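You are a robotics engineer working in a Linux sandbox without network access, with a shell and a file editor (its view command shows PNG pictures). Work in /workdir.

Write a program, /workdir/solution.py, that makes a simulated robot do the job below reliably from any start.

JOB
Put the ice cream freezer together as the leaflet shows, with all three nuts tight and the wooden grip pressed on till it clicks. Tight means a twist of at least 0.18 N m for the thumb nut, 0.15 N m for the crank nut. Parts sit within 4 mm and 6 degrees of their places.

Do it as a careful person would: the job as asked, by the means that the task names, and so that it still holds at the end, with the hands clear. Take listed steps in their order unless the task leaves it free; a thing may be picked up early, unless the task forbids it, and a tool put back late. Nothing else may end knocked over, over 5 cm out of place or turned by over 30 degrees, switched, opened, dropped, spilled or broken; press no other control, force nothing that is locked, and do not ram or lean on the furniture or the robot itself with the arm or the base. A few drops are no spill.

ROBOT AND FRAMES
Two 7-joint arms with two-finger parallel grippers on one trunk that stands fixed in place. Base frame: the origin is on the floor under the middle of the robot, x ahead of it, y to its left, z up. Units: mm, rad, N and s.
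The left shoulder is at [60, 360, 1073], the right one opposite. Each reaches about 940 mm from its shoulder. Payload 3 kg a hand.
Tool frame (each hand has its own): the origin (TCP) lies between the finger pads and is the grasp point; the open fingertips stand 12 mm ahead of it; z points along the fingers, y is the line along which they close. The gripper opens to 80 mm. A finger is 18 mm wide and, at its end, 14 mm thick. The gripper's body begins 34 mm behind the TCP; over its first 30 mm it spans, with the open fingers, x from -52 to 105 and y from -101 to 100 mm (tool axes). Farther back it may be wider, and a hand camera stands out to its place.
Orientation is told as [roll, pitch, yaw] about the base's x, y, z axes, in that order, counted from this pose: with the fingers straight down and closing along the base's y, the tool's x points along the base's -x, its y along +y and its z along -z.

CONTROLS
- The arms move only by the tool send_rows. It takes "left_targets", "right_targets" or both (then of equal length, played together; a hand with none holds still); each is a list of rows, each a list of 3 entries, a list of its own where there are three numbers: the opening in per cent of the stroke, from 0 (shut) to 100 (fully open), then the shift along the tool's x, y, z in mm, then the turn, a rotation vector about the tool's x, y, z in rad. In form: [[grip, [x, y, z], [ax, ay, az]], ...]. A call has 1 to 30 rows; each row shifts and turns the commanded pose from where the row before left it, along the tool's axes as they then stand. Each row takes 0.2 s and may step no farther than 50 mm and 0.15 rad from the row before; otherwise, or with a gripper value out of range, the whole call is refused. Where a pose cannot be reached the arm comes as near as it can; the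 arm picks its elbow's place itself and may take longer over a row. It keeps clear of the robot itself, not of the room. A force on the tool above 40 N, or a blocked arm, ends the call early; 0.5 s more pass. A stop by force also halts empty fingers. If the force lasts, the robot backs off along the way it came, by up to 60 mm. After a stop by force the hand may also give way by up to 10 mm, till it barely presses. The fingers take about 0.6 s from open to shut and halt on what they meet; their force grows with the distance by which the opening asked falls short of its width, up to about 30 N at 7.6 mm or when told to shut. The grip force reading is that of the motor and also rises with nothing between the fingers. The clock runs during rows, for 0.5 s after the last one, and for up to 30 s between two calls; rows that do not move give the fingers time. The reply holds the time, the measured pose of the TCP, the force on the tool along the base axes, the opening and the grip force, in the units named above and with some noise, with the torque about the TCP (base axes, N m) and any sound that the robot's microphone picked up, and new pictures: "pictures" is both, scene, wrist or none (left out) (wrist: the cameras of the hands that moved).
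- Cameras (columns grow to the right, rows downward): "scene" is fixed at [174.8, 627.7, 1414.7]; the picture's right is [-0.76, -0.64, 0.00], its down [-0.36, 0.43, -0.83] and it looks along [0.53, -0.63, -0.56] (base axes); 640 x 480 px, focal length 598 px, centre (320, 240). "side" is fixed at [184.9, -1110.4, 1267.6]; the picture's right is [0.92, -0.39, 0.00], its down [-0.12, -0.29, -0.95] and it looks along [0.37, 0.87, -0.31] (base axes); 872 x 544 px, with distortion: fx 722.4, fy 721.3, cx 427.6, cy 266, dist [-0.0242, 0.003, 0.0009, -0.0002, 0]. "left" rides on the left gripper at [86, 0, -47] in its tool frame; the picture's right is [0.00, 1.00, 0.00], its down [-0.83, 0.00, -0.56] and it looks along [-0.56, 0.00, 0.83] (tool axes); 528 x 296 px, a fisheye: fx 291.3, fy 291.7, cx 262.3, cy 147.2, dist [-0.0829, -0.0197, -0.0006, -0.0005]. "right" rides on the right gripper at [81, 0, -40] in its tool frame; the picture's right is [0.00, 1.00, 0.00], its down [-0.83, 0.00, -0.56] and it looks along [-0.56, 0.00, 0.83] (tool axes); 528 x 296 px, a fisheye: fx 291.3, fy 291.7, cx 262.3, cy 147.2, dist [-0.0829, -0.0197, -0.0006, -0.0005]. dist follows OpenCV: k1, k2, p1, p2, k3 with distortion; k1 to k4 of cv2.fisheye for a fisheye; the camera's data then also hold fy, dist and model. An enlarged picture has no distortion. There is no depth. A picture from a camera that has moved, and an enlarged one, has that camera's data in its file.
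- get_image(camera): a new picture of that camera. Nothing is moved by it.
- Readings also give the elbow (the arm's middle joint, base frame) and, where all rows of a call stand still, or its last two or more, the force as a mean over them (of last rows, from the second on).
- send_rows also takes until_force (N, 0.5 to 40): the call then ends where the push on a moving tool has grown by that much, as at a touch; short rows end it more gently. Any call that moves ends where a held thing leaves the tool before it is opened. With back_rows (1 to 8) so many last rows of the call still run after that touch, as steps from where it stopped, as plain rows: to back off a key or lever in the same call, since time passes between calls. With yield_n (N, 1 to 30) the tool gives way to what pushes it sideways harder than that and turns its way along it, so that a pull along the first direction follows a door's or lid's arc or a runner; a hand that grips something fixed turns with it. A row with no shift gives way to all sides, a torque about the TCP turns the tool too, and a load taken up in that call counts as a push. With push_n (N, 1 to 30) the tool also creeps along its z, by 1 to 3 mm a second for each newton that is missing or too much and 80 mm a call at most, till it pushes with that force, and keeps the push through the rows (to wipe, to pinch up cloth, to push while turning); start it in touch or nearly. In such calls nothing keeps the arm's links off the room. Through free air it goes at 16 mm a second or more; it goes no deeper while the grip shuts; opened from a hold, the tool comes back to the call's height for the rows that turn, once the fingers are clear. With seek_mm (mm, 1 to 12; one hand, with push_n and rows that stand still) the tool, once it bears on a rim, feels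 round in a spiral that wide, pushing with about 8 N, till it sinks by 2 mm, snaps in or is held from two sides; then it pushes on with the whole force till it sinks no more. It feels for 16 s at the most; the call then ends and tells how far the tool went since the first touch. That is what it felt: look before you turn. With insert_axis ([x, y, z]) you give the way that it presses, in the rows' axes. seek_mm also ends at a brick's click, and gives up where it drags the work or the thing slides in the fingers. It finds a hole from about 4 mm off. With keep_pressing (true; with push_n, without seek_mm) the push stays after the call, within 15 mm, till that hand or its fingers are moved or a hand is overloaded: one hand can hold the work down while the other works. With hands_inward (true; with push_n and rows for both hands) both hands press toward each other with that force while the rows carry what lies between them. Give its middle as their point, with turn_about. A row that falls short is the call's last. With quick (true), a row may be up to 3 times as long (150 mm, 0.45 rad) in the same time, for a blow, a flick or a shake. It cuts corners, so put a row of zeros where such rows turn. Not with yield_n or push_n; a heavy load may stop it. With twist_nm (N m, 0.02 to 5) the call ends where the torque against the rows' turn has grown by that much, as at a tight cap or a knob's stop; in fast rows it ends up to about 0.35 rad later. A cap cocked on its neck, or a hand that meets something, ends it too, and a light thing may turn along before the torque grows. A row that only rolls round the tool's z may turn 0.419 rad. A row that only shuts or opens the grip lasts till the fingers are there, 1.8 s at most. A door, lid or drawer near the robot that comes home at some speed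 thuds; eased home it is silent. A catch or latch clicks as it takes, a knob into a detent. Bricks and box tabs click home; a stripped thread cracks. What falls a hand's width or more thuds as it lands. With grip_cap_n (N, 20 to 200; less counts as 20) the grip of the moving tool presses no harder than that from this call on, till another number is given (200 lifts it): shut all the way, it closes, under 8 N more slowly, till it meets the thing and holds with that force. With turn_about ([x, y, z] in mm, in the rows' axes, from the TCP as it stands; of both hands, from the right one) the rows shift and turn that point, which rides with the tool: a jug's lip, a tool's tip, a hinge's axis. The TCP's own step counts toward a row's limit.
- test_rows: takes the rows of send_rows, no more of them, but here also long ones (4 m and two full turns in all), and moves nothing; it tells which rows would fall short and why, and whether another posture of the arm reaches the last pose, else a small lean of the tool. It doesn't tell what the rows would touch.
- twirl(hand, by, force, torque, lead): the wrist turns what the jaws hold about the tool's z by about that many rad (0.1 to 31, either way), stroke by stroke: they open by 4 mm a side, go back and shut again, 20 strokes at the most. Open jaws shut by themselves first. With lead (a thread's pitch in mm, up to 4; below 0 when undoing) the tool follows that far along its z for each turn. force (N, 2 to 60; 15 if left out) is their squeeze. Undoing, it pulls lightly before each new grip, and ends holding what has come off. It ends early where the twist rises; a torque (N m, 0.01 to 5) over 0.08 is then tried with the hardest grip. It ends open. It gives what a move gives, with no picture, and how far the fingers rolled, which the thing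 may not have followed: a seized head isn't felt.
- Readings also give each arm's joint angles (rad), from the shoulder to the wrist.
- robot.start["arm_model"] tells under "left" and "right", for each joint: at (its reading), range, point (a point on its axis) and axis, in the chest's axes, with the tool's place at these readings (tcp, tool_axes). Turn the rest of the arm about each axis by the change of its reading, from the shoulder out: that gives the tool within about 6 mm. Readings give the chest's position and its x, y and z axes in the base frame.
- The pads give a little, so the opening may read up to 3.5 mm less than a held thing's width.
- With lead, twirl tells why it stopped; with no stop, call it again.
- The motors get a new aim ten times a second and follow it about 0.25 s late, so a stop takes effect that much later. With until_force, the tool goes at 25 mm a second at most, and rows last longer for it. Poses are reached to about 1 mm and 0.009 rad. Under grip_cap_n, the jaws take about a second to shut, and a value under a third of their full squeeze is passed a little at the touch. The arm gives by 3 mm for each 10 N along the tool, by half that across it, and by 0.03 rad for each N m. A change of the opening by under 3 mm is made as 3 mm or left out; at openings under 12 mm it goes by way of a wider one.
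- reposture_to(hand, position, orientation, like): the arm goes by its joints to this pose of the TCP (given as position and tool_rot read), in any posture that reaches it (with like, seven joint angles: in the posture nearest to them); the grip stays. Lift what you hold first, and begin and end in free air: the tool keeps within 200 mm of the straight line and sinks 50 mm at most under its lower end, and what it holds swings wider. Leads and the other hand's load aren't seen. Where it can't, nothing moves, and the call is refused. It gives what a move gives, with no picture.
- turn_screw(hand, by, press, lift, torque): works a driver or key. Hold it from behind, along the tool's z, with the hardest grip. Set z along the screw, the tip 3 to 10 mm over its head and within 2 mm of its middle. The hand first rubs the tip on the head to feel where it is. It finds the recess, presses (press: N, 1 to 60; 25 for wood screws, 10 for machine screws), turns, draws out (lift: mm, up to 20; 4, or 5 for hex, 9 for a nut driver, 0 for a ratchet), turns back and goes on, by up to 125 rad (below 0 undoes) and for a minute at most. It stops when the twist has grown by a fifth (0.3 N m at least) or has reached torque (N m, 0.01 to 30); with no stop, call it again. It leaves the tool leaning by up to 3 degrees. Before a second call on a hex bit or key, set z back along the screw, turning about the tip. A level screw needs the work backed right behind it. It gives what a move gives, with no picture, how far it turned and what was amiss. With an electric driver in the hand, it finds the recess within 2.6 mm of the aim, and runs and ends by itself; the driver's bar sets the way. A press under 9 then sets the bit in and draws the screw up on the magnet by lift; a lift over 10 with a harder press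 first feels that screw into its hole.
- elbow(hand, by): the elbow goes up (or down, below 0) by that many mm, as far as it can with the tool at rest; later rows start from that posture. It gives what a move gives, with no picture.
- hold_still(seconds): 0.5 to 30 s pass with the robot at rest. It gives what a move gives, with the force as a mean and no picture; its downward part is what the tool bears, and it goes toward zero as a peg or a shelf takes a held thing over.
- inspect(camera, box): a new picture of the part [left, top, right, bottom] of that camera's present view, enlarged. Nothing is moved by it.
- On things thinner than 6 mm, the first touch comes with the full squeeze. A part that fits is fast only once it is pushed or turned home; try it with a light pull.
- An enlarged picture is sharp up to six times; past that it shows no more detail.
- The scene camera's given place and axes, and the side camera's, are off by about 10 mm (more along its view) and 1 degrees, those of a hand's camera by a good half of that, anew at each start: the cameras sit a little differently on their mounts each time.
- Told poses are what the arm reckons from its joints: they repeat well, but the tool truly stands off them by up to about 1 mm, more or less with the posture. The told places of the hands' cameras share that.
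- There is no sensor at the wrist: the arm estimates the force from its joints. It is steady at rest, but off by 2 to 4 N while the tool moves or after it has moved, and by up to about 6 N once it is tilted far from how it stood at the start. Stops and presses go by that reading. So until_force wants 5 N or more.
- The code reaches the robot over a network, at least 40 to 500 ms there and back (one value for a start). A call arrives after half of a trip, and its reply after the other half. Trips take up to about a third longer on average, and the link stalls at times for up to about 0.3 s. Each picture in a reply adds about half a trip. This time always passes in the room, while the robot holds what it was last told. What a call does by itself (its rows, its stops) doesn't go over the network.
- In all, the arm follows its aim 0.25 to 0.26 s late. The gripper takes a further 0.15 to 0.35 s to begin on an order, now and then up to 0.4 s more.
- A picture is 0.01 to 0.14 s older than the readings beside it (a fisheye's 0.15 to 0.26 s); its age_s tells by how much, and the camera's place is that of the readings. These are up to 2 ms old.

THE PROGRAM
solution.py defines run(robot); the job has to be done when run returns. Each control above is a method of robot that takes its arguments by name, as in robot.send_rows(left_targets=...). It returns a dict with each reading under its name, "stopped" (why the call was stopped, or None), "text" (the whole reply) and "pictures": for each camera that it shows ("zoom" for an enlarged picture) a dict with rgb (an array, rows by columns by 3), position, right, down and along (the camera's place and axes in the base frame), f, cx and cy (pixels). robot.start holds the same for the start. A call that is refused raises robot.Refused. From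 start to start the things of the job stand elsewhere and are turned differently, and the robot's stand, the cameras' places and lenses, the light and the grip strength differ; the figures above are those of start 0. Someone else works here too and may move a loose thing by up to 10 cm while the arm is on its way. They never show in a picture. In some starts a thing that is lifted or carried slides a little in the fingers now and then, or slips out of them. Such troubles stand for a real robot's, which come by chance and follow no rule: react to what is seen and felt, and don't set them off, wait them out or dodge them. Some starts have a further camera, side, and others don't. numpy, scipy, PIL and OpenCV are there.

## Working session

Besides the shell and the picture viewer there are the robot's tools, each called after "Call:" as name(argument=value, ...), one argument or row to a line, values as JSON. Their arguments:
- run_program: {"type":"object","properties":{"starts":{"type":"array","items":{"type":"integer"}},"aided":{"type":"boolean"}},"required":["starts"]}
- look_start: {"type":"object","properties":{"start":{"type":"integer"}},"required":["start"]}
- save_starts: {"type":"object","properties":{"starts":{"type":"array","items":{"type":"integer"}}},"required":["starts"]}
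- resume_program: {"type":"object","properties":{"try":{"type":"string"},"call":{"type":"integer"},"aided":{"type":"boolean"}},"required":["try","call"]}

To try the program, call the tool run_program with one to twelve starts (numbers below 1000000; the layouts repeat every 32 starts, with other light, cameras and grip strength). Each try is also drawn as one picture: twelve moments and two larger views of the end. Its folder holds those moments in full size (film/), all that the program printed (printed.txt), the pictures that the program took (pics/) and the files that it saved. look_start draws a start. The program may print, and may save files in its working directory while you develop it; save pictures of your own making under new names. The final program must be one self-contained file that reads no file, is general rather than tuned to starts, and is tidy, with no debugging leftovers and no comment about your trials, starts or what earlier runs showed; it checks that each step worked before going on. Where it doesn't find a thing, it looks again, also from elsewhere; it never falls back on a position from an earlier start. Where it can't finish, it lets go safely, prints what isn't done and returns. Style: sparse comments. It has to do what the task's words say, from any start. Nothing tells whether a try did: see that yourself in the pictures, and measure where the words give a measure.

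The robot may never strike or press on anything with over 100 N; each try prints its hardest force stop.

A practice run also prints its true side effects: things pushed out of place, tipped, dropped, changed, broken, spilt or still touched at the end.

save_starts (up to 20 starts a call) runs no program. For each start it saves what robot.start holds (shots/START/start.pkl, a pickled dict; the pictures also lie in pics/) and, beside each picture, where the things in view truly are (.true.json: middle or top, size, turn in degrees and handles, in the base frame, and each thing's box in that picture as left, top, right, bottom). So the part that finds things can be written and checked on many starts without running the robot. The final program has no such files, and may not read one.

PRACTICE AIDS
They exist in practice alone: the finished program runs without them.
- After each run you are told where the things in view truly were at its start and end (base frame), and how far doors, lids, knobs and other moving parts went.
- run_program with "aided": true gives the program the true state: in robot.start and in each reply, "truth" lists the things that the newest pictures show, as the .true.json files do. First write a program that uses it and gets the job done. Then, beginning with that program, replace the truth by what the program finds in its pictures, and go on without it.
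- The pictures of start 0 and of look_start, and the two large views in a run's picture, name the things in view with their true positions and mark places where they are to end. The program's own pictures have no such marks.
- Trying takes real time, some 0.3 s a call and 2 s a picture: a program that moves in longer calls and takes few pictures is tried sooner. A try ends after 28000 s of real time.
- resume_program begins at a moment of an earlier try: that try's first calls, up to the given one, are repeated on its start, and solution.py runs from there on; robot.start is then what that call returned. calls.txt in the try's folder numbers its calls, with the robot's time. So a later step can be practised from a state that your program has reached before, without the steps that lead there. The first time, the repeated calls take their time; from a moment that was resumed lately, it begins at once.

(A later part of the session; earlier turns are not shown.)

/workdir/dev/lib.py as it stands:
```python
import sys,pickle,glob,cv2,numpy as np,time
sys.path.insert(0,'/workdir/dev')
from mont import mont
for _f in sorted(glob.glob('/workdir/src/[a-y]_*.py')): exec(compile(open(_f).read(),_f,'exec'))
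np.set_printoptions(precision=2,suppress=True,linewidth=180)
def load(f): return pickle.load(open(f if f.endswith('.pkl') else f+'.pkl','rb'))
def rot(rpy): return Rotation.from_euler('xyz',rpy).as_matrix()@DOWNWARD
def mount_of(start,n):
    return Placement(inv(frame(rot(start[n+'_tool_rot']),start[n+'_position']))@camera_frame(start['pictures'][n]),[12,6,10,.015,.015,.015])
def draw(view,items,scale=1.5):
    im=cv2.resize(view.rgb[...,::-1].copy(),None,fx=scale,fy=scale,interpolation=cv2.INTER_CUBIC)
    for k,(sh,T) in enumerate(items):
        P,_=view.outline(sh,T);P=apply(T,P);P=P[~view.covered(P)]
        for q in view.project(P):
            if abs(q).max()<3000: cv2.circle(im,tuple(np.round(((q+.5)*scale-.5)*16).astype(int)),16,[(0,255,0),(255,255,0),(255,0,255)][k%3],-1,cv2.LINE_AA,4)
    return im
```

```bash
cd /workdir/src; cat f_bench.py
```

```text
# ---------------------------------------------------------------- keeping track of the things

SURE = 0.62
LOOKOUTS = (680, 230), (610, 390), (640, 70)


class Bench:
    """What is known of the things on the table, and the ways to look at them."""

    def __init__(self, robot):
        self.link = Link(robot)
        self.left, self.right = self.hands = [Hand(self.link, name) for name in ('left', 'right')]
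        self.things = [Thing(part) for part in
                       (TUB, BRIDGE, LID, CAN, CRANK, THUMB_NUT, THUMB_NUT, DASHER, GRIP, CRANK_NUT)]
        self.tub, self.bridge, self.lid, self.can, self.crank, *self.thumb_nuts = self.things[:7]
        self.dasher, self.grip, self.crank_nut = self.things[7:]
        self.tub.seat = np.eye(4)
        self.site, self.phantoms, self.failures = None, [], Counter()

    def others(self, thing=None):
        held = [hand.load for hand in self.hands]
        return [t for t in self.things if t is not thing and t.T is not None and t not in held]

    def loose(self, thing=None):
        return [t for t in self.others(thing) if t.seat is None]

    def scene(self, thing=None):
        return [(t.part.shape, t.T) for t in self.others(thing) if not (t if t.seat is None else self.tub).lost]

    def obstacles(self, thing=None):
        return skins(self.others(thing))

    def place(self, thing, T):
        """Notes a thing's pose; what is mounted goes with the tub."""
        if thing is self.tub and thing.T is not None:
            for rider in self.others(thing):
                if rider.seat is not None:
                    rider.T = T @ inv(thing.T) @ rider.T
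        thing.T, thing.lost = T, False

    def passes(self, hand, start, goal):
        """Whether the hand and its load keep well clear on the way. Low down, the ends may be tight."""
        P = self.obstacles()
        tree = cKDTree(P)
        for T in hand.between(start, goal, 10):
            room = hand.clearance(T, hand.hold.width if hand.load else hand.jaws, P)
            if hand.load:
                skin = apply(T @ hand.carried, hand.load.part.shape.skin)
                room = min(room, tree.query(skin, distance_upper_bound=30)[0].min(), 3 * (skin[:, 2].min() - TABLE))
            ends = [norm((T - end)[:3, 3]) for end in (start, goal) if end[2, 3] < TABLE + 50]
            if room < min([24] + [1 + distance / 5 for distance in ends]):
                return False
        return True

    def travel(self, hand, T, within=2.0):
        """Goes up, across and down to T: with a load as low as is safe, else above all loose things."""
        start = hand.T
        height = max(start[2, 3] + 12, T[2, 3]) if hand.load else TABLE + 215
        while height < TABLE + 380 and not self.passes(hand, raised(start, height), raised(T, height)):
            height += 15
        hand.go(raised(start, height), raised(T, height), T, within=within)

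    def park(self, hand):
        T = tool_pose((540, -460 * hand.side, 1080))
        if hand.miss(T) > 10:
            self.travel(hand, T, within=8)

    def call_up(self, hand):
        self.park(self.left if hand is self.right else self.right)

    def overview(self, hand, lookout=LOOKOUTS[0]):
        hand.jaws = 80
        self.travel(hand, tool_pose((lookout[0], -lookout[1] * hand.side, 1080), tilt=-0.35), within=8)
        return hand.view([72, 0, 452, 296])

    def search(self, thing, views, stances):
        part, others = thing.part, self.scene(thing)
        taken = [t.heart for t in self.others(thing) if not t.lost and t.seat is None] + self.phantoms
        found = [recognise(view, part, T, others) for view in views for stance in stances
                 for T in scan(view, part, stance, others)[:6]]
        found = [(T, score) for T, score in found
                 if all(norm((apply(T, part.heart) - spot)[:2]) > 18 for spot in taken)]
        T, score = max(found, key=lambda item: item[1], default=(None, 0))
        if score > SURE:
            self.place(thing, T @ upright(yaw=pi) if thing is self.tub and yaw_of(T) > 0 else T)

    def review(self, view):
        """Checks the things on the table that the view should show, and looks for those that are lost."""
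        for thing in self.others():
            if thing.lost or not thing.on_table:
                continue
            others = self.scene(thing)
            if view.shown(thing.part.shape, thing.T, others) > (0.3 if thing is self.tub else 0.8):
                T, score = recognise(view, thing.part, thing.T, others)
                if score > 0.5:
                    self.place(thing, T)
                thing.lost = score <= 0.5
        for thing in self.things:
            if thing.lost:
                self.search(thing, [view], thing.part.stances)
                thing.doubtful = len(thing.part.stances) > 1

    def study(self, thing):
        """Tells from two sides, close by, how a thing rests."""
        others, P = self.scene(thing), self.obstacles()

        def cost(hand, T):
            eye, heart = (T @ hand.mount.T)[:3, 3], thing.heart + ring(0, 0, 12, 8)
            hidden = np.any([shape.hides(apply(inv(G), heart), apply(inv(G), eye)) for shape, G in others], axis=0)
            return hand.strain(T) + 30 * hidden.mean() + T[2, 3] / 40 + 99 * (hand.clearance(T, 80, P) < 24)

        poses = [tool_pose((*thing.heart[:2], z), yaw, tilt) for z in (thing.top + 90, TABLE + 270)
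                 for yaw in COMPASS[::2] for tilt in (0, 0.3)]
        options = sorted(((hand, T) for hand in self.hands for T in poses), key=lambda option: cost(*option))
        hand, first = options[0]
        second = next(T for other, T in options if other is hand and abs(wrap(yaw_of(T @ inv(first)))) > 1.2)
        self.call_up(hand)
        hand.jaws, views = 80, []
        for T in (first, second):
            self.travel(hand, T, within=15)
            views.append(hand.look(thing.skin, 25))
        T, agreement = best_stance(views, thing.part, thing.heart, others)
        if agreement > 0.55:
            thing.T, thing.doubtful = T, False
        else:
            thing.lost = True
            self.phantoms.append(thing.heart)

    def find(self, thing):
        """Has a fresh look at the thing's side of the table, and goes on looking till it is found."""
        hands = self.hands if thing.T is None or thing.T[1, 3] > 0 else self.hands[::-1]
        self.phantoms = []
        for lookout in LOOKOUTS:
            for hand in hands:
                self.call_up(hand)
                self.review(self.overview(hand, lookout))
                if thing.doubtful and not thing.lost:
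                    self.study(thing)
                if not thing.lost:
                    return
        raise Trouble(f'the {thing.part.name} is nowhere to be seen')

    def get_bearings(self):
        """Finds where the cameras truly sit, from the fingers and the tub, and then all things."""
        fingers = [[hand.view_fingers()] for hand in self.hands]
        views = []
        for hand in self.hands:
            hand.go(tool_pose((hand.T[0, 3], -hand.side * LOOKOUTS[0][1], 1080)), within=8)
        for hand, seen in zip(self.hands, fingers):
            views.append(self.overview(hand))
            seen[:] = hand.find_camera(seen + [hand.view_fingers()])
        self.search(self.tub, views, TUB.stances)
        if self.tub.lost:
            self.find(self.tub)
        for hand, seen in zip(self.hands, fingers):
            self.call_up(hand)
            x, y = np.clip(self.tub.T[:2, 3], (680, -60), (810, 60))
            tub, sights = Placement(self.tub.T, (9, 9, 0.5, 0.001, 0.001, 0.05)), []
            for T in (tool_pose((x - 70, y - 30 * hand.side, 1030)),
                      frame(spin([0, -0.4, 0]), (x - 110, y - 10 * hand.side, 1030)) @ tool_pose(0, 2.6 * hand.side)):
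                hand.go(T)
                sights.append(Sight(hand.look(self.tub.skin, 10), TUB.shape, tub, trust=0.05))
            fit(seen + sights, [hand.mount, tub], (8, 6, 4, 3, 2.5))
            self.place(self.tub, tub.T)
        for thing in self.things:
            if thing.lost:
                self.search(thing, views, thing.part.stances[:1])
        for thing in self.things:
            if thing.lost:
                with suppress(Trouble):
                    self.find(thing)

    def measure(self, hand, thing, views, pivot, reach=6, rise=2, lean=0.002):
        """Fits a thing in close views; the arm's own errors go into its pose."""
        turn = 0.06 * bool(thing.part.period_in(thing.T))
        turns = [UP * a + thing.T[:3, 1] * b for a in spread(turn, 0.03) for b in spread(0.12 * (lean > 0.05), 0.06)]
        T, agreement = locate(views, thing.part.shape, thing.T, pivot, (reach, reach, rise), turns,
                              (reach, reach, rise, lean, lean, turn), behind=self.scene(thing))
        if agreement < 0.5:
            thing.lost = thing.seat is None
            raise Trouble(f'the {thing.part.name} is not where it was expected')
        self.place(thing, T)


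# ---------------------------------------------------------------- taking and moving things

SPOTS = np.arange(500, 1000, 5), np.arange(-650, 650, 5)


class Handler(Bench):
    """Takes things, stands them up and clears the way, so that the tub stands at a site in easy reach."""

    def effort(self, hand, hold, T, P, least=5, rises=(0, 30, 70, 120)):
        """How awkward it is to get to tool pose T and away among the points; infinite where it can't be done."""
        strain, room = max(hand.strain(T), hand.strain(shifted(T, hold.way_out(T) * rises[-1]))), np.inf
        for way in {tuple(rise * way) for rise in rises for way in (UP, hold.way_out(T))}:
            if strain < np.inf and room >= least:
                room = min(room, hand.clearance(shifted(T, way), hold.opening, P))
        return strain + 2 * max(0, 22 - room) + 15 * self.failures[hand, hold] if room >= least else np.inf

    def grasps(self, part, T, holds, P, least=5):
        """The ways to take a part that stands at T, as (effort, hand, hold)."""
        for hold in holds:
            tool = T @ hold.T
            tilt = pi - lean_of(tool)
            if tilt < 1.2 and abs(tool[2, 1]) < 0.2 and spares(hold, part.shape):
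                for hand in self.hands:
                    effort = self.effort(hand, hold, tool, P, least) + 50 * tilt
                    if effort < np.inf:
                        yield effort, hand, hold

    def best_grasps(self, thing, holds, least=5):
        grasps = self.grasps(thing.part, thing.T, holds, self.obstacles(thing), least)
        return sorted(grasps, key=lambda option: option[0])

    def take(self, hand, thing, hold):
        def pose(distance):
            T = thing.T @ hold.T
            return shifted(T, hold.way_out(T) * distance)

        self.call_up(hand)
        hand.jaws, views = hold.opening, []
        hover = 24 + ((thing.skin - pose(0)[:3, 3]) @ hold.way_out(pose(0))).max()
        self.failures[hand, hold] += 1
        for distance, reach in ((hover + 60, 10), (hover, 4)):
            hand.go(pose(distance)) if views else self.travel(hand, pose(distance))
            views.append(hand.look(thing.skin, 12))
            self.measure(hand, thing, views, thing.heart, reach)
        hand.go(pose(hover - 8), within=0.6)
        if hand.feel(pose(0)):
            raise Trouble(f'something is in the way of the fingers at the {thing.part.name}')
        hand.go(pose(0), within=0.7)
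        hand.grip(0)
        hand.hold, hand.carried = hold, inv(hand.T) @ thing.T
        if not hand.holding:
            raise Trouble(f'the fingers missed the {thing.part.name}')
        self.failures[hand, hold] -= 1
        hand.carried = shifted(hand.carried, [0, -(hand.carried @ hold.T)[1, 3], 0])
        hand.load = thing

    def let_go(self, hand, T):
        """Opens the fingers and draws them clear of the thing, which then stands at T."""
        thing, hand.load = hand.load, None
        self.place(thing, T)
        hand.grip(hand.hold.opening)
        way = hand.hold.way_out(hand.T)
        hand.go(shifted(hand.T, way * (30 + ((thing.skin - hand.T[:3, 3]) @ way).max())), pace=15, within=4)

    def set_down(self, hand, place):
        T = place @ inv(hand.carried)
        if apply(hand.T @ hand.carried, hand.load.part.shape.skin)[:, 2].min() > TABLE + 15:
            hand.go(raised(hand.T, TABLE + 320), within=8)
        self.travel(hand, shifted(T, UP * 12))
        hand.feel(shifted(T, UP * -6), 6)
        self.let_go(hand, place)

    def in_way(self, skin, place):
        """Whether the tub would come too near to the points on its way to the place."""
        limit = 128 if skin[:, 2].max() > TABLE + 120 else min(98, off_way(skin, self.tub.T, self.tub.T).min() - 1)
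        return off_way(skin, self.tub.T, place).min() < limit

    def handy(self, thing, T, P, least):
        """Whether the thing could be taken from T to be mounted or righted, among the points and beside the freezer."""
        part, freezer = thing.part, [TUB.shape.skin]
        if thing not in (self.can, self.dasher, self.bridge):
            freezer += [BRIDGE.shape.skin + 135 * UP, DASHER.shape.skin + 23 * UP]
        if lean_of(T) > 0.5:
            holds = [hold for hold in part.pinches if righted(hold, part, lean_of(T) > 2.5) is not None]
        else:
            holds, T = part.holds, upright(*T[:2, 3], TABLE, yaw_of(T))
        return any(self.grasps(part, T, holds, np.vstack([P, apply(self.site, np.vstack(freezer))]), least))

    def free_places(self, thing, hand, stance):
        """Poses in this stance with room round them, off the tub's way and the table's edge, the nearest first."""
        spots, skin = grid(*SPOTS), apply(stance, thing.part.shape.skin)
        room = np.minimum(off_way(spots, self.tub.T, self.site) - 150, spots[:, 0] - TABLE_X[0] - 35)
        for other in self.others(thing):
            margin = 50 if max(skin[:, 2].max(), other.top - TABLE) > 60 else 22
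            room = np.minimum(room, cKDTree(other.skin[:, :2]).query(spots)[0] - margin)
        places = grid(np.arange(580, 861, 15), np.arange(-495, 496, 15), spread(pi / 2, pi / 6))
        places = places[norm(places[:, :2] - hand.shoulder[:2], axis=1) < 740]
        P = (places @ [1, 1j, 0])[:, None] + np.exp(1j * places[:, 2:]) * (skin[::1 + len(skin) // 60] @ [1, 1j, 0])
        cells = [np.searchsorted(axis[:-1], values) for axis, values in zip(SPOTS, (P.real, P.imag))]
        room = room.reshape(len(SPOTS[0]), -1)[tuple(cells)].min(1)
        cost = norm(places[:, :2] - thing.heart[:2], axis=1) + 20 * abs(places[:, 2]) - 5 * room.clip(0, 25)
        return (upright(x, y, TABLE, turn) @ stance for x, y, turn in places[room > 0][np.argsort(cost[room > 0])])

    def free_place(self, thing, hand, hold, stance):
        """The nearest place that is free and handy, and that the hold can bring the thing to."""
        turn = hand.coordinates(thing.T @ hold.T)[6] - hand.coordinates(stance @ hold.T)[6]
        P = self.obstacles(thing)
        for T in islice(self.free_places(thing, hand, upright(yaw=turn) @ stance), 0, 1500, 5):
            if self.effort(hand, hold, T @ hold.T, P, 10) < 30 and self.handy(thing, T, P, 14):
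                return T
        return None

    def moves(self, thing):
        """Lists of ways to carry the thing off, as (effort, hand, hold, stance to end in); the better kinds first."""
        part = thing.part
        if thing.fallen:
            grasps = self.best_grasps(thing, part.pinches, 3)
            stances = [righted(hold, part, lean_of(thing.T) > 2.5) for _, _, hold in grasps]
            yield [(effort + 150 * lean_of(stance), hand, hold, stance)
                   for (effort, hand, hold), stance in zip(grasps, stances) if stance is not None]
        stance = min(part.stances, key=lambda stance: norm(stance[2, :3] - thing.T[2, :3]))
        for holds in (part.holds, part.pinches):
            yield [(*grasp, stance) for grasp in self.best_grasps(thing, holds, 3)]

    def relocate(self, thing):
        """Carries the thing to a free place; tells whether there was a way."""
        fallen = thing.fallen
        for moves in self.moves(thing):
            options = []
            for hand in self.hands:
                own = sorted((move for move in moves if move[1] is hand), key=lambda move: move[0])
                for effort, _, hold, stance in own[:2] + own[2:12:4]:
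                    place = self.free_place(thing, hand, hold, stance)
                    if place is not None:
                        options.append((effort + 0.2 * norm((place - thing.T)[:2, 3]), hand, hold, place))
            if options:
                _, hand, hold, place = min(options, key=lambda option: option[0])
                self.take(hand, thing, hold)
                self.set_down(hand, place)
                thing.lost = fallen
                return True
        return False

    def drag_tub(self, places):
        """Drags the tub to the first of the places that it can be brought to; tells whether there was one."""
        tub, P = self.tub, skins(self.loose())
        grasps = self.best_grasps(tub, TUB.holds)
        for place in places:
            options = [(effort + self.effort(hand, hold, place @ hold.T, P) + 40 * (hold.width > 20), hand, hold)
                       for effort, hand, hold in grasps
                       if all(hand.clearance(T, hold.width, P) > 5
                              for T in hand.between(tub.T @ hold.T, place @ hold.T, 25))]
            effort, hand, hold = min(options, key=lambda option: option[0], default=(np.inf, None, None))
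            if effort < np.inf:
                self.take(hand, tub, hold)
                hand.go(upright(*place[:2, 3], tub.T[2, 3], yaw_of(place)) @ inv(hand.carried), pace=8, within=3)
                self.let_go(hand, place)
                tub.lost = True
                self.find(tub)
                return True
        return False

    def make_room(self, thing):
        """Moves the neighbour that hems the thing in the most and can be moved."""
        tree = cKDTree(thing.skin[:, :2])
        gaps = {t: tree.query(t.skin[:, :2])[0].min() - (t.top - TABLE) / 2 for t in [self.tub, *self.loose(thing)]}
        for neighbour in sorted(gaps, key=gaps.get)[:3]:
            if neighbour is self.tub:
                places = [shifted(self.tub.T, way) for way in grid(spread(120, 30), spread(120, 30), [0])]
                places = [T for T in places if 640 < T[0, 3] < 810 and norm((T - self.tub.T)[:3, 3]) > 50
                          and not any(self.in_way(t.skin, T) for t in self.loose())]
                if self.drag_tub(sorted(places, key=lambda T: -tree.query(T[:2, 3])[0])[:12]):
                    return
            elif not neighbour.lost and self.relocate(neighbour):
                return
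        raise Trouble(f'there is no room to take the {thing.part.name}')

    def move_aside(self, thing):
        for _ in range(4):
            if thing.lost or thing.on_table:
                self.find(thing)
            if self.relocate(thing):
                return
            self.make_room(thing)
        raise Trouble(f'the {thing.part.name} cannot be moved')

    def choose_site(self):
        """Both hands work over the tub's middle, and the right one brings a nut to either stud."""
        jobs = (self.left, 0, 330), (self.right, 0, 300), (self.right, 102, 200), (self.right, -102, 200)
        tub, hearts = self.tub.T, np.array([t.heart for t in self.loose()]).reshape(-1, 3)

        def cost(site):
            strain = sum(hand.strain(tool_pose(apply(site, (x, 0, z)), hand.easy_yaw(site))) for hand, x, z in jobs)
            crowding = (190 - off_way(hearts, tub, site)).clip(0).sum()
            return strain + 0.1 * norm((site - tub)[:3, 3]) + 20 * abs(yaw_of(inv(site) @ tub)) + 0.3 * crowding

        return min((upright(x, y, TABLE, yaw_of(tub) + turn)
                    for x, y, turn in grid(np.arange(660, 761, 10), spread(50, 10), spread(0.3, 0.15))), key=cost)

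    def bring_tub(self):
        """Clears the tub's way and draws it to its site, unless it stands there."""
        self.site = self.choose_site() if self.site is None else self.site
        if norm((self.site - self.tub.T)[:2, 3]) < 20 and abs(yaw_of(inv(self.site) @ self.tub.T)) < 0.3:
            return
        for thing in sorted(self.loose(), key=lambda t: -t.top):
            if self.in_way(thing.skin, self.site):
                self.move_aside(thing)
            elif not self.handy(thing, thing.T, np.zeros((0, 3)), 10):
                self.find(thing)
                self.relocate(thing)
        self.find(self.tub)
        if any(self.in_way(t.skin, self.site) for t in self.loose()):
            raise Trouble("something has come into the tub's way")
        if not self.drag_tub([self.site]):
            self.move_aside(min(self.loose(), key=lambda t: off_way(t.skin, self.tub.T, self.site).min() - t.top))
            raise Trouble('there was no room to take hold of the tub')

    def recover(self):
        """Leaves both hands empty and clear of the things."""
        for hand in self.hands:
            thing = hand.load
            if thing and thing is not self.tub and hand.holding:
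                try:
                    place = thing.T if thing.on_table else self.free_place(thing, hand, hand.hold, np.eye(4))
                    self.set_down(hand, thing.T if place is None else place)
                except Trouble:
                    if hand.load and hand.holding:
                        hand.feel(shifted(hand.T, UP * (TABLE - hand.T[2, 3])))
            if thing:
                thing.lost, hand.load = True, None
            hand.grip(max(hand.jaws, hand.reading('opening') + 12))
            hand.go(raised(hand.T, 1020), within=30)
```

```bash
cd /workdir/src; cat g_job.py
```

```text
# ---------------------------------------------------------------- the leaflet's steps

CRANK_YAW = -pi / 3
THREAD = 6


class Joint:
    """How a thing goes to its seat in the tub's frame.

    At `clear` above the seat it moves freely, and held `aside` it lets the camera see the guides
    within `span` of the seat. Each stage is a guide to follow and the height to go down to.
    """

    def __init__(self, thing, seat, clear, aside, span, *stages):
        self.thing, self.seat, self.stages = thing, seat, stages
        self.clear, self.aside, self.span = clear, aside, span
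        self.guides = list(dict.fromkeys(guide for guide, _ in stages))
        self.way = None

    def goal(self, turn, guide=None, rise=0.0):
        seats = [g.T @ inv(g.seat) @ self.seat for g in (guide or self.guides[-1], self.guides[-1])]
        return upright(*seats[0][:3, 3] + UP * rise, yaw_of(seats[1]) + turn)

    def peeks(self, T):
        return [shifted(T, UP * self.clear + side * self.aside * T[:3, 1]) for side in (1, -1)]

    def focus(self, guide):
        P = guide.skin
        P = P[norm(P[:, :2] - self.goal(0, guide)[:2, 3], axis=1) < self.span]
        return P[P[:, 2] > P[:, 2].max() - 45]


class Job(Handler):
    def steps(self):
        tub, can, dasher, crank = self.tub, self.can, self.dasher, self.crank
        arm = upright(z=178, yaw=CRANK_YAW)

        def mounting(thing, *joint):
            return f'mounting the {thing.part.name}', partial(self.mount, Joint(thing, *joint))

        yield 'finding the parts', self.get_bearings
        yield 'drawing the tub within reach', self.bring_tub
        yield mounting(can, upright(z=20), 155, 30, 120, (tub, 17), (tub, 0))
        yield mounting(dasher, upright(z=23, yaw=CRANK_YAW), 152, 45, 45, (can, 121), (can, 60), (can, 0))
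        yield mounting(self.lid, upright(z=130), 90, 62, 45, (dasher, 80), (dasher, 40), (can, 20), (can, 10))
        yield mounting(self.bridge, upright(z=135), 82, 40, 120, (dasher, 50), (dasher, 31), (tub, 28), (tub, 0))
        for nut, x in zip(self.thumb_nuts, (102, -102)):
            yield mounting(nut, upright(x, z=148), 28, 30, 20, (tub, 16), (tub, 0))
            yield 'tightening the thumb nut', partial(self.tighten_thumb_nut, nut)
        yield mounting(crank, arm, 42, 35, 10, (dasher, 31), (dasher, 14), (dasher, 0))
        yield mounting(self.crank_nut, upright(z=196), 28, 35, 10, (dasher, 13), (dasher, 0))
        yield 'tightening the crank nut', self.tighten_crank_nut
        yield mounting(self.grip, arm @ upright(80, z=13), 40, 32, 15, (crank, 29), (crank, 0))
        yield 'pressing the wooden grip on', self.press_grip
        yield 'setting the crank as shown', self.set_crank

    def plan(self, joint):
        """The easiest way to take the thing and mount it: hand, hold and the turn about its seat."""
        thing, P = joint.thing, self.obstacles(joint.thing)
        turns = np.arange(0, 2 * pi - 0.01, thing.part.period or pi / 12)
        last = joint.stages[-1][1]
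        best, choice = np.inf, None
        for effort, hand, hold in [] if thing.fallen else self.best_grasps(thing, thing.part.holds):
            if effort >= best:
                break
            for turn in turns:
                T = joint.goal(turn) @ hold.T
                total = effort + max(hand.strain(peek) for peek in joint.peeks(T))
                if total < best:
                    total += self.effort(hand, hold, shifted(T, UP * last), P, 0.5, (0, 25, joint.clear))
                if total < best:
                    best, choice = total, (hand, hold, turn)
        return choice

    def prepare(self, joint):
        """Finds the thing, and moves it where that is needed, till there is a plan."""
        thing = joint.thing
        for _ in range(5):
            self.bring_tub()
            if thing.lost or thing.on_table:
                self.find(thing)
            choice = self.plan(joint)
            if choice:
                return choice
            self.move_aside(thing)
        raise Trouble(f'there is no way to mount the {thing.part.name}')

    def mount(self, joint):
        try:
            joint.way = hand, hold, turn = self.prepare(joint)
        except Trouble:
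            if not (joint.way and joint.thing.lost):
                raise
            # It may have slipped onto its seat.
            self.confirm(joint)
            return
        self.take(hand, joint.thing, hold)
        for _ in range(3):
            self.take_aim(hand, joint, turn)
            if self.insert(hand, joint, turn):
                break
        else:
            raise Trouble(f'the {joint.thing.part.name} does not go on')
        self.let_go(hand, hand.T @ hand.carried)
        self.confirm(joint)

    def confirm(self, joint):
        thing, goal, (hand, hold, turn) = joint.thing, joint.goal(0), joint.way
        self.call_up(hand)
        thing.T, views = goal, []
        P = thing.skin[thing.skin[:, 2] > thing.top - 45]
        for T in joint.peeks(joint.goal(turn) @ hold.T):
            hand.go(raised(hand.T, T[2, 3]), T)
            views.append(hand.look(P, 10))
        self.measure(hand, thing, views, P.mean(0), rise=8, lean=0.1 if thing in (self.lid, self.crank) else 0.002)
        error = (thing.T - goal)[:3, 3]
        if norm(error[:2]) > 3.5 or abs(error[2]) > 3 or lean_of(thing.T) > (0.2 if thing is self.crank else 0.06):
            raise Trouble(f'the {thing.part.name} does not sit properly')
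        thing.seat = joint.seat

    def take_aim(self, hand, joint, turn):
        """Measures the guides and the thing in the hand, from either side of the seat."""
        thing, views = joint.thing, {t: [] for t in (joint.thing, *joint.guides)}
        for k, T in enumerate(joint.peeks(joint.goal(turn) @ inv(hand.carried))):
            hand.go(T) if k else self.travel(hand, T)
            views[thing].append(hand.look(apply(hand.T @ hand.carried, thing.part.shape.skin), 6))
            for guide in joint.guides:
                views[guide].append(hand.look(joint.focus(guide), 10))
        turns = spread(0.12, 0.04)[:, None] * [0, 1, 0]
        hand.carried, agreement = locate(views.pop(thing), thing.part.shape, hand.carried, np.zeros(3), (4, 0, 6), turns,
                                         (1, 0.3, 1, 0.01, 0.03, 0.01), riding=True)
        if agreement < 0.5:
            raise Trouble(f'the {thing.part.name} has shifted in the fingers')
        for guide in joint.guides[::-1]:
            for view in views[guide]:
                view.covers.append((thing.part.shape, view.tool @ hand.carried))
            self.measure(hand, guide, views[guide], joint.focus(guide).mean(0))

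    def insert(self, hand, joint, turn):
        """Lowers the thing stage by stage; tells whether it came down to its seat."""
        def pose(guide, rise):
            return joint.goal(turn, guide, rise) @ inv(hand.carried)

        hand.go(pose(joint.guides[0], joint.clear))
        hand.go(pose(*joint.stages[0]), within=0.35, pace=15)
        for guide, rise in joint.stages[1:]:
            goal = pose(guide, rise)
            if hand.feel(shifted(goal, UP * (-4 if rise == 0 else 0))) and hand.T[2, 3] > goal[2, 3] + 2.5:
                hand.go(raised(hand.T, pose(guide, joint.clear)[2, 3]), pace=10)
                return False
        return True

    def regard(self, hand, thing, T, **slack):
        """Measures a mounted thing on the way down to tool pose T."""
        views = []
        for rise in (90, 35):
            hand.go(shifted(T, UP * rise)) if views else self.travel(hand, shifted(T, UP * rise))
            views.append(hand.look(thing.skin, 10))
        self.measure(hand, thing, views, thing.heart, **slack)

    def screw(self, hand, nut, yaw, sweep, twist):
        """Turns the nut down in strokes round the tool's yaw, till it bears the twist and the fingers slip on it."""
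        def strokes(turns, pace):
            for _ in range(round(turns * 2 * pi / sweep)):
                hand.send(hand.twist(opening, hand.coordinates(hand.T)[6] - hand.coordinates(T)[6])
                          + hand.twist(0, sweep, pace))
                if not hand.holding:
                    raise Trouble(f'the fingers missed the {nut.part.name}')

        hand.hold = nut.part.holds[0]
        hand.jaws = opening = hand.hold.width + 9
        self.regard(hand, nut, tool_pose(nut.T[:3, 3] + 17 * UP, yaw), rise=6)
        seated = self.tub.T[2, 3] + nut.seat[2, 3] - THREAD
        T = tool_pose(nut.T[:3, 3] + 14.5 * UP, yaw + sweep / 2)
        hand.go(shifted(T, UP * 24), within=0.5)
        if hand.feel(T):
            raise Trouble(f'something is in the way of the fingers at the {nut.part.name}')
        hand.go(T, within=0.6)
        strokes(min(nut.T[2, 3] - seated, THREAD) - 0.7, 0.4)
        strokes(1, 0.2)
        for _ in range(5):
            strokes(1, 0.2)
            hand.send(hand.twist(opening, -sweep / 2 - 0.4))
            if hand.bears(twist + 0.01):
                break
        else:
            raise Trouble(f'the {nut.part.name} does not get tight')
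        strokes(0.7, 0.2)
        hand.grip(opening)
        hand.go(shifted(hand.T, UP * 50), pace=15)
        nut.T[2, 3] = seated

    def tighten(self, nut, hand, yaw, sweep, twist, lever, width):
        """The other hand stands round the lever like a fork, so that nothing turns along with the nut."""
        fork = self.left if hand is self.right else self.right
        x, y, _ = self.tub.T[:3, 3] - lever
        T = tool_pose(lever, np.arctan2(y, x), 0.85)
        back = shifted(T, -45 * T[:3, 2])
        self.call_up(fork)
        fork.jaws = width + 20
        self.travel(fork, back, within=0.8)
        try:
            if fork.feel(T):
                raise Trouble(f'something is in the way of the {fork.name} fingers')
            fork.grip(width + 4)
            self.screw(hand, nut, yaw, sweep, twist)
        finally:
            fork.grip(width + 20)
            fork.go(back, pace=10)
        self.park(hand)

    def tighten_thumb_nut(self, nut):
        x, y, _ = (self.tub.T - nut.T)[:3, 3]
        ear = apply(self.tub.T, (-1.04 * nut.seat[0, 3], 0, 134))
        self.tighten(nut, self.left if y < 0 else self.right, np.arctan2(y, x), 2.2, 0.18, ear, 28)

    def regard_crank(self):
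        self.call_up(self.right)
        self.right.jaws = 60
        T = tool_pose(apply(self.crank.T, (50, 0, 60)), yaw_of(self.crank.T) + pi)
        self.regard(self.right, self.crank, T, reach=10, rise=6, lean=0.1)

    def tighten_crank_nut(self):
        self.regard_crank()
        crank, nut = self.crank, self.crank_nut
        self.tighten(nut, self.left, yaw_of(crank.T), 1.6, 0.15, apply(crank.T, (80, 0, 9)), 25)
        crank.T = upright(*nut.T[:3, 3] - 12 * UP, yaw_of(crank.T))
        self.regard_crank()

    def press_grip(self):
        hand, grip, yaw = self.right, self.grip, yaw_of(self.crank.T) + pi
        self.call_up(hand)
        hand.jaws = 40
        self.regard(hand, grip, tool_pose(grip.T[:3, 3] + 35 * UP, yaw))
        hand.grip(0)
        T = tool_pose(apply(grip.T, (0, 0, 54)), yaw)
        hand.go(shifted(T, UP * 8), within=0.5)
        self.link.heard, free = '', hand.reading('contact_force')[2]
        hand.feel(shifted(T, UP * -10), 6)
        for _ in range(25):
            hand.send(hand.rows([upright(z=1)] * 2 + [np.eye(4)] * 2))
            if hand.reading('contact_force')[2] - free > (24 if self.link.heard else 33):
                break
        else:
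            raise Trouble('the wooden grip does not bear a press')
        hand.go(shifted(T, UP * 40), pace=10)

    def set_crank(self):
        """Leads the crank by its wooden grip to where the leaflet shows it."""
        hand, crank = self.right, self.crank
        self.find(self.tub)
        for _ in range(3):
            self.regard_crank()
            error = wrap(yaw_of(self.tub.T) + CRANK_YAW - yaw_of(crank.T))
            if abs(error) < 0.04:
                return
            hub, hold = upright(*crank.T[:3, 3], yaw_of(crank.T)), tool_pose((80, 0, 47), pi)
            hand.jaws = 44
            hand.go(shifted(hub @ hold, UP * 30), within=0.8)
            if hand.feel(hub @ hold):
                raise Trouble('something is in the way of the fingers at the wooden grip')
            hand.grip(28)
            hand.go(hub @ upright(yaw=error + 0.01 * np.sign(error)) @ hold, pace=5, within=1)
            hand.grip(44)
            hand.go(shifted(hand.T, UP * 40))
            crank.T = hub @ upright(yaw=error)
            self.grip.T = crank.T @ upright(80, z=12)
        raise Trouble('the crank does not stay where it is led')

    def work(self):
        steps = list(self.steps())
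        for k, (name, step) in enumerate(steps):
            if not self.attempt(name, step):
                print('Not done:', ', '.join(name for name, _ in steps[k:]))
                with suppress(Trouble):
                    self.recover()
                break
        for hand in self.hands:
            with suppress(Trouble):
                self.park(hand)

    def attempt(self, name, step):
        for again in range(6):
            try:
                if again:
                    self.recover()
                if again and self.site is not None:
                    self.find(self.tub)
                step()
                return True
            except Trouble as trouble:
                print(f'While {name}: {trouble}.')
        return False


def run(robot):
    Job(robot).work()
```

```bash
cd /workdir/dev; cat fake.py z_debug.py build.py ed.py; cat off1.py; ls; ls ../runs | tail -20
```

```text
"""Kinematic harness: fake.py first last step [drop] [move]"""
exec(open('/workdir/dev/lib.py').read())
import json,random
NAMES={'tub':'freezer tub','can':'cream can','lid':'can lid'}
def truth(k):
    t={}
    for f in glob.glob(f'/workdir/shots/{k}/pics/*.true.json'):
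        for x in json.load(open(f))['things']: t[(x['name'],round(x['centre'][0]),round(x['centre'][1]))]=x
    return list(t.values())
class Fake:
    class Refused(Exception): pass
    def __init__(s,k):
        s.start=load(f'/workdir/shots/{k}/start.pkl'); s.T={n:frame(rot(s.start[n+'_tool_rot']),s.start[n+'_position']) for n in('left','right')}
        s.open={'left':80,'right':80}; s.rows=0; s.hits=Counter(); s.carry=0
    def reply(s,stop=None):
        d={'stopped':stop}
        for n,T in s.T.items():
            d[n+'_position']=T[:3,3].copy(); d[n+'_tool_rot']=Rotation.from_matrix(T[:3,:3]@DOWNWARD).as_euler('xyz'); d[n+'_opening']=s.open[n]; d[n+'_contact_force']=[0,0,getattr(s,'f',0)]
        return d
    def send_rows(s,left_targets=None,right_targets=None,until_force=None):
        n,rows=('left',left_targets) if left_targets else ('right',right_targets); j=s.job; h=getattr(j,n)
        assert len(rows)<=30
        for g,v,w in rows:
            assert norm(v)<=50 and (norm(w)<=.15 or norm(w[:2])<1e-6 and abs(w[2])<.419) and 0<=g<=100,(g,v,w)
            G=s.T[n]@frame(spin(w),v); s.rows+=1
            if until_force and h.load and apply(G@h.carried,h.load.part.shape.skin)[:,2].min()<TABLE-.5: return s.reply('touch')
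            s.T[n]=G
            s.open[n]=g*.8 if g>0 else (h.hold.width if h.hold and not s.__dict__.get('slipped') else 0)
            if h.strain(G)==np.inf:
                st=norm(h.wrist(G)-h.shoulder); tw=abs(h.coordinates(G)[6]-h.easy_yaw(G))
                if st>720 or tw>2.8: s.hits[f'{s.step}: reach {"stretch" if st>720 else "twist"}']+=1
            if 'tighten' in s.step or 'press' in s.step or 'setting' in s.step: continue
            for t in j.others():
                if h.load is j.tub and t.seat is not None: continue
                if h.clearance(G,s.open[n],t.skin)<.7 and t is not s.target: s.hits[f'{s.step}: hand-{t.part.name}']+=1
                if h.load and not until_force and norm((t.heart-G[:3,3])[:2])<300 and cKDTree(t.skin).query(apply(G@h.carried,h.load.part.shape.skin))[0].min()<1.5 and not s.inserting: s.hits[f'{s.step}: {h.load.part.name}-{t.part.name}']+=1
            if h.load and h.load is not j.tub:
                s.carry+=1
                if s.drop and not s.inserting and G[2,3]>TABLE+150 and s.step.startswith('mounting') and h.load is j.things[s.drop[0]]:
                    s.pending[h.load]=s.dropped(h.load); s.drop=None; s.open[n]=0; s.slipped=True; return s.reply('left the tool')
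        s.f=getattr(s,'f',0)+(10 if 'press' in s.step else 0)
        return s.reply()
    def dropped(s,t):
        j=s.job;r=s.rng
        while True:
            st=r.choice(t.part.stances) if r.random()<.7 else t.part.stances[0]
            a=np.arctan2(*(t.T-j.tub.T)[1::-1,3])+r.gauss(0,.6); d=r.uniform(88,130) if r.random()<.6 else r.uniform(130,300)
            T=upright(*(j.tub.T[:2,3]+d*np.array([np.cos(a),np.sin(a)])),TABLE,r.uniform(-pi,pi))@st; S=apply(T,t.part.shape.skin)
            if S[:,0].min()>540 and cKDTree(j.obstacles(t)).query(S)[0].min()>4 and norm(S[:,:2]-j.tub.T[:2,3],axis=1).min()>76:
                s.log.append(f'DROP {t.part.name} lean{np.degrees(lean_of(T)):.0f} d{d:.0f} at {T[:2,3].round()}'); return T
    def hold_still(s,seconds): return s.reply()
    def twirl(s,**k): return s.reply('the twist at the wrist rose to the torque asked for')
class Dummy:
    covers=[]; tool=np.eye(4)
Hand.look=lambda *a:Dummy(); Hand.view=lambda *a:Dummy()
def locate(views,shape,T,*a,**k): return T,1.
def best_stance(views,part,spot,others): return [t for t in R.job.things if t.part is part and norm(t.heart-spot)<1][0].T,1.
class J(Job):
    def get_bearings(s):
        for h in s.hands: h.go(tool_pose((h.T[0,3],-h.side*230,1080)))
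        ts=truth(R.k)
        for t in s.things:
            x=[x for x in ts if x['name']==NAMES.get(t.part.name,t.part.name)][0]; ts.remove(x)
            T=upright(*x['centre'][:2],TABLE,np.radians(x['yaw']))
            s.place(t,T@upright(-39) if t is s.crank else T)
        if 'move' in sys.argv:
            for t in R.rng.sample(s.things[1:],3):
                for _ in range(200):
                    a=R.rng.uniform(-pi,pi); T=shifted(t.T,R.rng.uniform(40,100)*np.array([np.cos(a),np.sin(a),0])); S=apply(T,t.part.shape.skin)
                    if S[:,0].min()>550 and t.heart[0]+T[0,3]-t.T[0,3]<940 and cKDTree(s.obstacles(t)[:,:2]).query(S[:,:2])[0].min()>12 and norm(S[:,:2]-s.tub.T[:2,3],axis=1).min()>90: t.T=T;break
    def review(s,view):
        R.slipped=False;R.looks+=1
        for t in s.things:
            if t in R.pending: t.T=R.pending.pop(t); t.lost=True
            if t.lost:
                if t is not s.tub:
                    l=lean_of(t.T)
                    if .01<l<.5: t.T=upright(*t.T[:2,3],TABLE,yaw_of(t.T))
                    elif 1.6<l<2:
                        ax=np.cross(t.T[:3,2],UP); G=frame(spin(ax/norm(ax)*(l-pi/2))@t.T[:3,:3]); 
                        t.T=upright(*t.T[:2,3],TABLE,np.arctan2(G[1,2],G[0,2]))@t.part.stances[1]
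                    t.doubtful=len(t.part.stances)>1
                t.lost=False
    def attempt(s,name,step): R.step=name; return super().attempt(name,step)
    def take(s,h,t,o):
        R.target=t; T=t.T@o.T; h.hold=o
        if not R.mounting: R.log.append(f'{h.name[0]}:{t.part.name}'+(f'({np.degrees(pi-lean_of(T)):.0f})' if lean_of(T)<3.1 else '')+('[ear]' if t is s.tub and o.width>20 else ''))
        R.mounting=False; super().take(h,t,o)
    def prepare(s,j): r=super().prepare(j); R.mounting=True; return r
    def set_down(s,h,p):
        z=[];go=h.go;h.go=lambda *P,**k:(z.append(max(T[2,3] for T in P)-h.T[2,3]),go(*P,**k));t=h.load;d=norm(apply(p,t.part.heart)[:2]-t.heart[:2]); super().set_down(h,p);del h.go
        R.log[-1]+=f' up{z[0]:.0f} d{d:.0f}'+(f' lean{np.degrees(lean_of(p)):.0f} tilt{np.degrees(pi-lean_of(p@h.hold.T)):.0f}' if lean_of(p)>.01 or h.hold.pinch else '')
    def insert(s,*a):
        R.inserting=True; r=super().insert(*a); R.inserting=False; return r
_p=print
def print(*a,**k): R.log.append('!'+' '.join(map(str,a))[:110])
if __name__=='__main__':
  for k in range(*map(int,sys.argv[1:4])):
    R=Fake(k%32); R.k=k%32; R.rng=random.Random(k); R.log=[]; R.pending={}; R.mounting=R.inserting=False; R.target=None; R.looks=0; R.step=''
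    R.drop=[R.rng.choice([1,3,4,4,5,5,6,6,7,8,9,9])] if 'drop' in sys.argv else None
    t0=time.process_time(); j=R.job=J(R); j.work()
    _p(k,'%.0fs'%(time.process_time()-t0),'rows',R.rows,'carry',R.carry,'; '.join(l for l in R.log if 'slipped out' not in l),dict(R.hits) or '',flush=True)


# ================================================================ debug hooks
import pickle, time, traceback
np.set_printoptions(precision=2, suppress=True, linewidth=200)
_J = {}
_LOG = None
_print = print
def print(*a, **k):
    _print(*a, **k)
    if 'file' not in k: _say('!!!', *a)
def _p(T): return f'[{T[0,3]:.1f} {T[1,3]:.1f} {T[2,3]:.1f} y{np.degrees(yaw_of(T)):.1f} l{np.degrees(lean_of(T)):.1f}]'
def _t(T): return _p(T @ frame(DOWNWARD))
def _say(*a):
    j = _J.get('j'); print(f"{j.link.readings['clock']:.0f} c{_J.get('n',0)}" if j else '', *a, file=_LOG, flush=True)
def _wrap(cls, name, before=None, after=None):
    f = getattr(cls, name)
    def g(self, *a, **k):
        if before: before(self, *a, **k)
        r = f(self, *a, **k)
        if after: after(self, r, *a, **k)
        return r
    setattr(cls, name, g)
def _call(self, r, control, **k):
    _J['n'] = _J.get('n', 0) + 1
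    if r.get('heard'): _say('   HEARD', r['heard'])
    if r.get('stopped') and 'until_force' not in k and control != 'twirl': _say('   STOP', r['stopped'][:150])
    if control != 'inspect':
        x = [l[:300] for l in r['text'].split('\n') if not l.startswith(('left_','right_','chest','clock','stopped in row','heard','stops so far')) and l.strip() and 'joints allow' not in l]
        if x: _say('   TEXT', x)
_wrap(Link, 'call', after=_call)
_wrap(Job, 'attempt', lambda s, name, step: (_J.update(j=s), _say('=====', name, time.strftime('%H:%M:%S'), round(time.process_time())), _snap(s)))
def _snap(s):
    st = dict(things=[(t.T, t.seat, t.lost) for t in s.things], site=s.site, mounts=[(h.mount.guess, h.mount.offset) for h in s.hands], jaws=[h.jaws for h in s.hands], lens=[{k: v for k, v in h.lens.items() if k != 'rgb'} for h in s.hands])
    pickle.dump(st, open(f"state{_J.get('n',0)}.pkl", 'wb'))
_wrap(Bench, 'get_bearings', after=lambda s, r: [_say(h.name, h.mount.offset * [1,1,1,100,100,100]) for h in s.hands])
_wrap(Bench, 'search', after=lambda s, r, t, v, st: _say('search', t.part.name, 'LOST' if t.lost else _p(t.T), round(_J.pop('best', 0), 2)))
_wrap(Handler, 'take', lambda s, h, t, o: _say('take', h.name, t.part.name, _p(t.T), 'tool', _t(t.T @ o.T)), lambda s, r, h, t, o: _say('  held', h.reading('opening'), h.reading('contact_force'), _p(o.T @ h.carried)))
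_wrap(Handler, 'set_down', after=lambda s, r, h, p: _say('set down', _p(p)))
_wrap(Bench, 'study', after=lambda s, r, t: _say('studied', t.part.name, 'LOST' if t.lost else _p(t.T)))
_wrap(Handler, 'make_room', lambda s, t: _say('make room', t.part.name))
_wrap(Handler, 'drag_tub', after=lambda s, r, p: _say('dragged', r, 'site', _p(s.site), 'tub', _p(s.tub.T)))
_wrap(Job, 'take_aim', after=lambda s, r, h, j, turn: _say('  in hand', _p(h.hold.T @ h.carried), 'goals', *[_p(j.goal(turn, g)) for g in j.guides]))
_wrap(Hand, 'feel', lambda s, T, *a: _J.update(f0=s.reading('contact_force')), lambda s, r, T, *a: _say('  feel', 'TOUCH' if r else 'free', _t(s.T), 'off', s.T[:3, 3] - T[:3, 3], 'F', s.reading('contact_force') - _J['f0'], 'o', s.reading('opening')))
_wrap(Hand, 'bears', after=lambda s, r, t: _say('  bears', t, r, _t(s.T)))
_wrap(Job, 'confirm', after=lambda s, r, j: _say('  confirmed', (j.thing.T - j.goal(0))[:3, 3], _p(j.thing.T)))
_wrap(Job, 'press_grip', after=lambda s, r: _say('  pressed', s.link.heard))
_locate, _recognise = locate, recognise
def recognise(view, part, T, others):
    _J['quiet'] = True; r = _recognise(view, part, T, others); _J['quiet'] = False
    _J['best'] = max(_J.get('best', 0), r[1]); return r
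def locate(views, shape, T, pivot, reach, turns, slack, riding=False, behind=(), **kw):
    r = _locate(views, shape, T, pivot, reach, turns, slack, riding, behind, **kw)
    if not _J.get('quiet'):
        name = [t.part.name for t in _J['j'].things if t.part.shape is shape][0]; k = _J['k'] = _J.get('k', 0) + 1
        d = apply(r[0] @ inv(T), pivot) - pivot
        _say(f"  fit{k} {name}{' (held)' if riding else ''} agree {r[1]:.2f} shift", d, 'turn', np.degrees(turn_of((r[0] @ inv(T))[:3, :3])))
        ims = []
        for v in views:
            W = (v.tool if riding else np.eye(4)) @ r[0]; im = v.rgb[..., ::-1].copy()
            P = apply(W, v.outline(shape, W)[0]); P = P[~v.covered(P, behind)]
            for q in v.project(P):
                if abs(q).max() < 3000: cv2.circle(im, tuple(np.round(q * 16).astype(int)), 14, (0, 255, 0), -1, cv2.LINE_AA, 4)
            ims.append(im)
        cv2.imwrite(f'fit{k:03d}.jpg', np.hstack(ims))
        if SAVE: pickle.dump(dict(name=name, T=T, pivot=pivot, reach=reach, turns=turns, slack=slack, riding=riding, result=r, behind=[([t.part.name for t in _J['j'].things if t.part.shape is s][0], G) for s, G in behind],
            views=[dict(png=cv2.imencode('.jpg', v.rgb, [1, 97])[1], f=v.f, centre=v.centre, tool=v.tool, mount=v.mount.T, opening=v.opening, load=v.covers[1][1] if len(v.covers) > 1 else None) for v in views], held=[h.load.part.name for h in _J['j'].hands if h.load]), open(f'fit{k:03d}.pkl', 'wb'))
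    return r
_wrap(Hand, 'view', after=lambda s, r, box: setattr(r, 'opening', s.reading('opening')))
SAVE = False
def run(robot):
    global _LOG
    _LOG = open('log.txt', 'w'); _J['t0'] = time.time()
    try:
        if RESUME:
            st = pickle.loads(RESUME[0]); robot.start['pictures'] = {n: dict(l, rgb=np.zeros((296, 528, 3))) for n, l in zip(('left', 'right'), st['lens'])}
            for k, v in robot.hold_still(seconds=0.5).items():
                if k != 'pictures': robot.start[k] = v
        j = Job(robot)
        if RESUME:
            for t, (T, seat, lost) in zip(j.things, st['things']): t.T, t.seat, t.lost = T, seat, lost
            for h, (g, o), jaws in zip(j.hands, st['mounts'], st['jaws']): h.mount = Placement(g, h.mount.slack); h.mount.offset = o; h.jaws = jaws
            j.site = st['site']; steps = list(j.steps())[RESUME[1]:RESUME[2]]; j.steps = lambda: steps
        j.work(); _say('END')
    except Exception:
        print(traceback.format_exc()[-600:])
"""build.py [final] | [resume RUN CALL FIRST LAST] ; extra patch in dev/patch.py if 'patch' given"""
import glob,sys
a=sys.argv[1:];s=''.join(open(f).read() for f in sorted(glob.glob('/workdir/src/[a-y]_*.py')))
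if 'final' not in a:
    s+=open('/workdir/dev/z_debug.py').read()
    s+='RESUME = '+(repr((open(f'/workdir/runs/{a[1]}/state{a[2]}.pkl','rb').read(),int(a[3]),int(a[4]))) if a and a[0]=='resume' else 'None')+'\n'
    if 'patch' in a: s+=open('/workdir/dev/patch.py').read()
compile(s,'solution.py','exec');open('/workdir/solution.py','w').write(s);print(len(s.split('\n')),'lines')
def sub(f,a,b):
    f='/workdir/src/'+f if '/' not in f else f
    s=open(f).read();assert s.count(a)==1,(f,a,s.count(a));open(f,'w').write(s.replace(a,b))
def cut(f,a,b,new=''):
    f='/workdir/src/'+f if '/' not in f else f
    s=open(f).read();assert s.count(a)==1,(f,a,s.count(a));i=s.index(a);j=s.index(b,i+1) if b else len(s);open(f,'w').write(s[:i]+new+s[j:])
exec(open('/workdir/dev/lib.py').read())
import json,os
def pics(run):
    names=sorted([f for f in os.listdir(f'/workdir/runs/{run}/pics') if f.endswith('zoom.png')],key=lambda f:int(f.split('_')[0]))
    calls=[int(l.split()[0]) for l in open(f'/workdir/runs/{run}/calls.txt') if l.split()[-1]=='inspect']
    return dict(zip(calls,names))
def state(run,c): return load(f'/workdir/runs/{run}/state{c}')
def view(run,c,mount):
    f=f'/workdir/runs/{run}/pics/'+pics(run)[c];j=json.load(open(f[:-3]+'json'))
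    j['rgb']=cv2.imread(f)[...,::-1].copy()
    return View(j,mount)
def mounts(st):
    out=[]
    for g,o in st['mounts']:
        m=Placement(g,[12,6,10,.008,.008,.008]);m.offset=o.copy();out.append(m)
    return out
base.py
build.py
cal0.py
cal1.pkl
cal1.py
cal2.py
cal3.pkl
cal3.py
cal4.py
cal5.pkl
cal5.py
col1.py
dimfit.py
dims1.py
dims2.py
dims3.py
dims4.py
e1.py
e2.py
e3.py
e4.py
e5.py
e6.py
ed.py
exp_drop.py
fake.py
leaf1.py
lib.py
mont.py
off1.py
par1.pkl
par2.pkl
par3.pkl
per1.py
per2.py
scan1.py
scan2.py
scan3.py
scan4.py
tw.py
vis0.py
xh.py
z_debug.py
029_start17
029_start18
029_start3
029_start4
029_start9
030_start19
030_start21
030_start27
030_start32
030_start33
030_start35
030_start36
030_start37
030_start40
030_start42
030_start43
030_start45
031_start43
032_start43
033_start43
```

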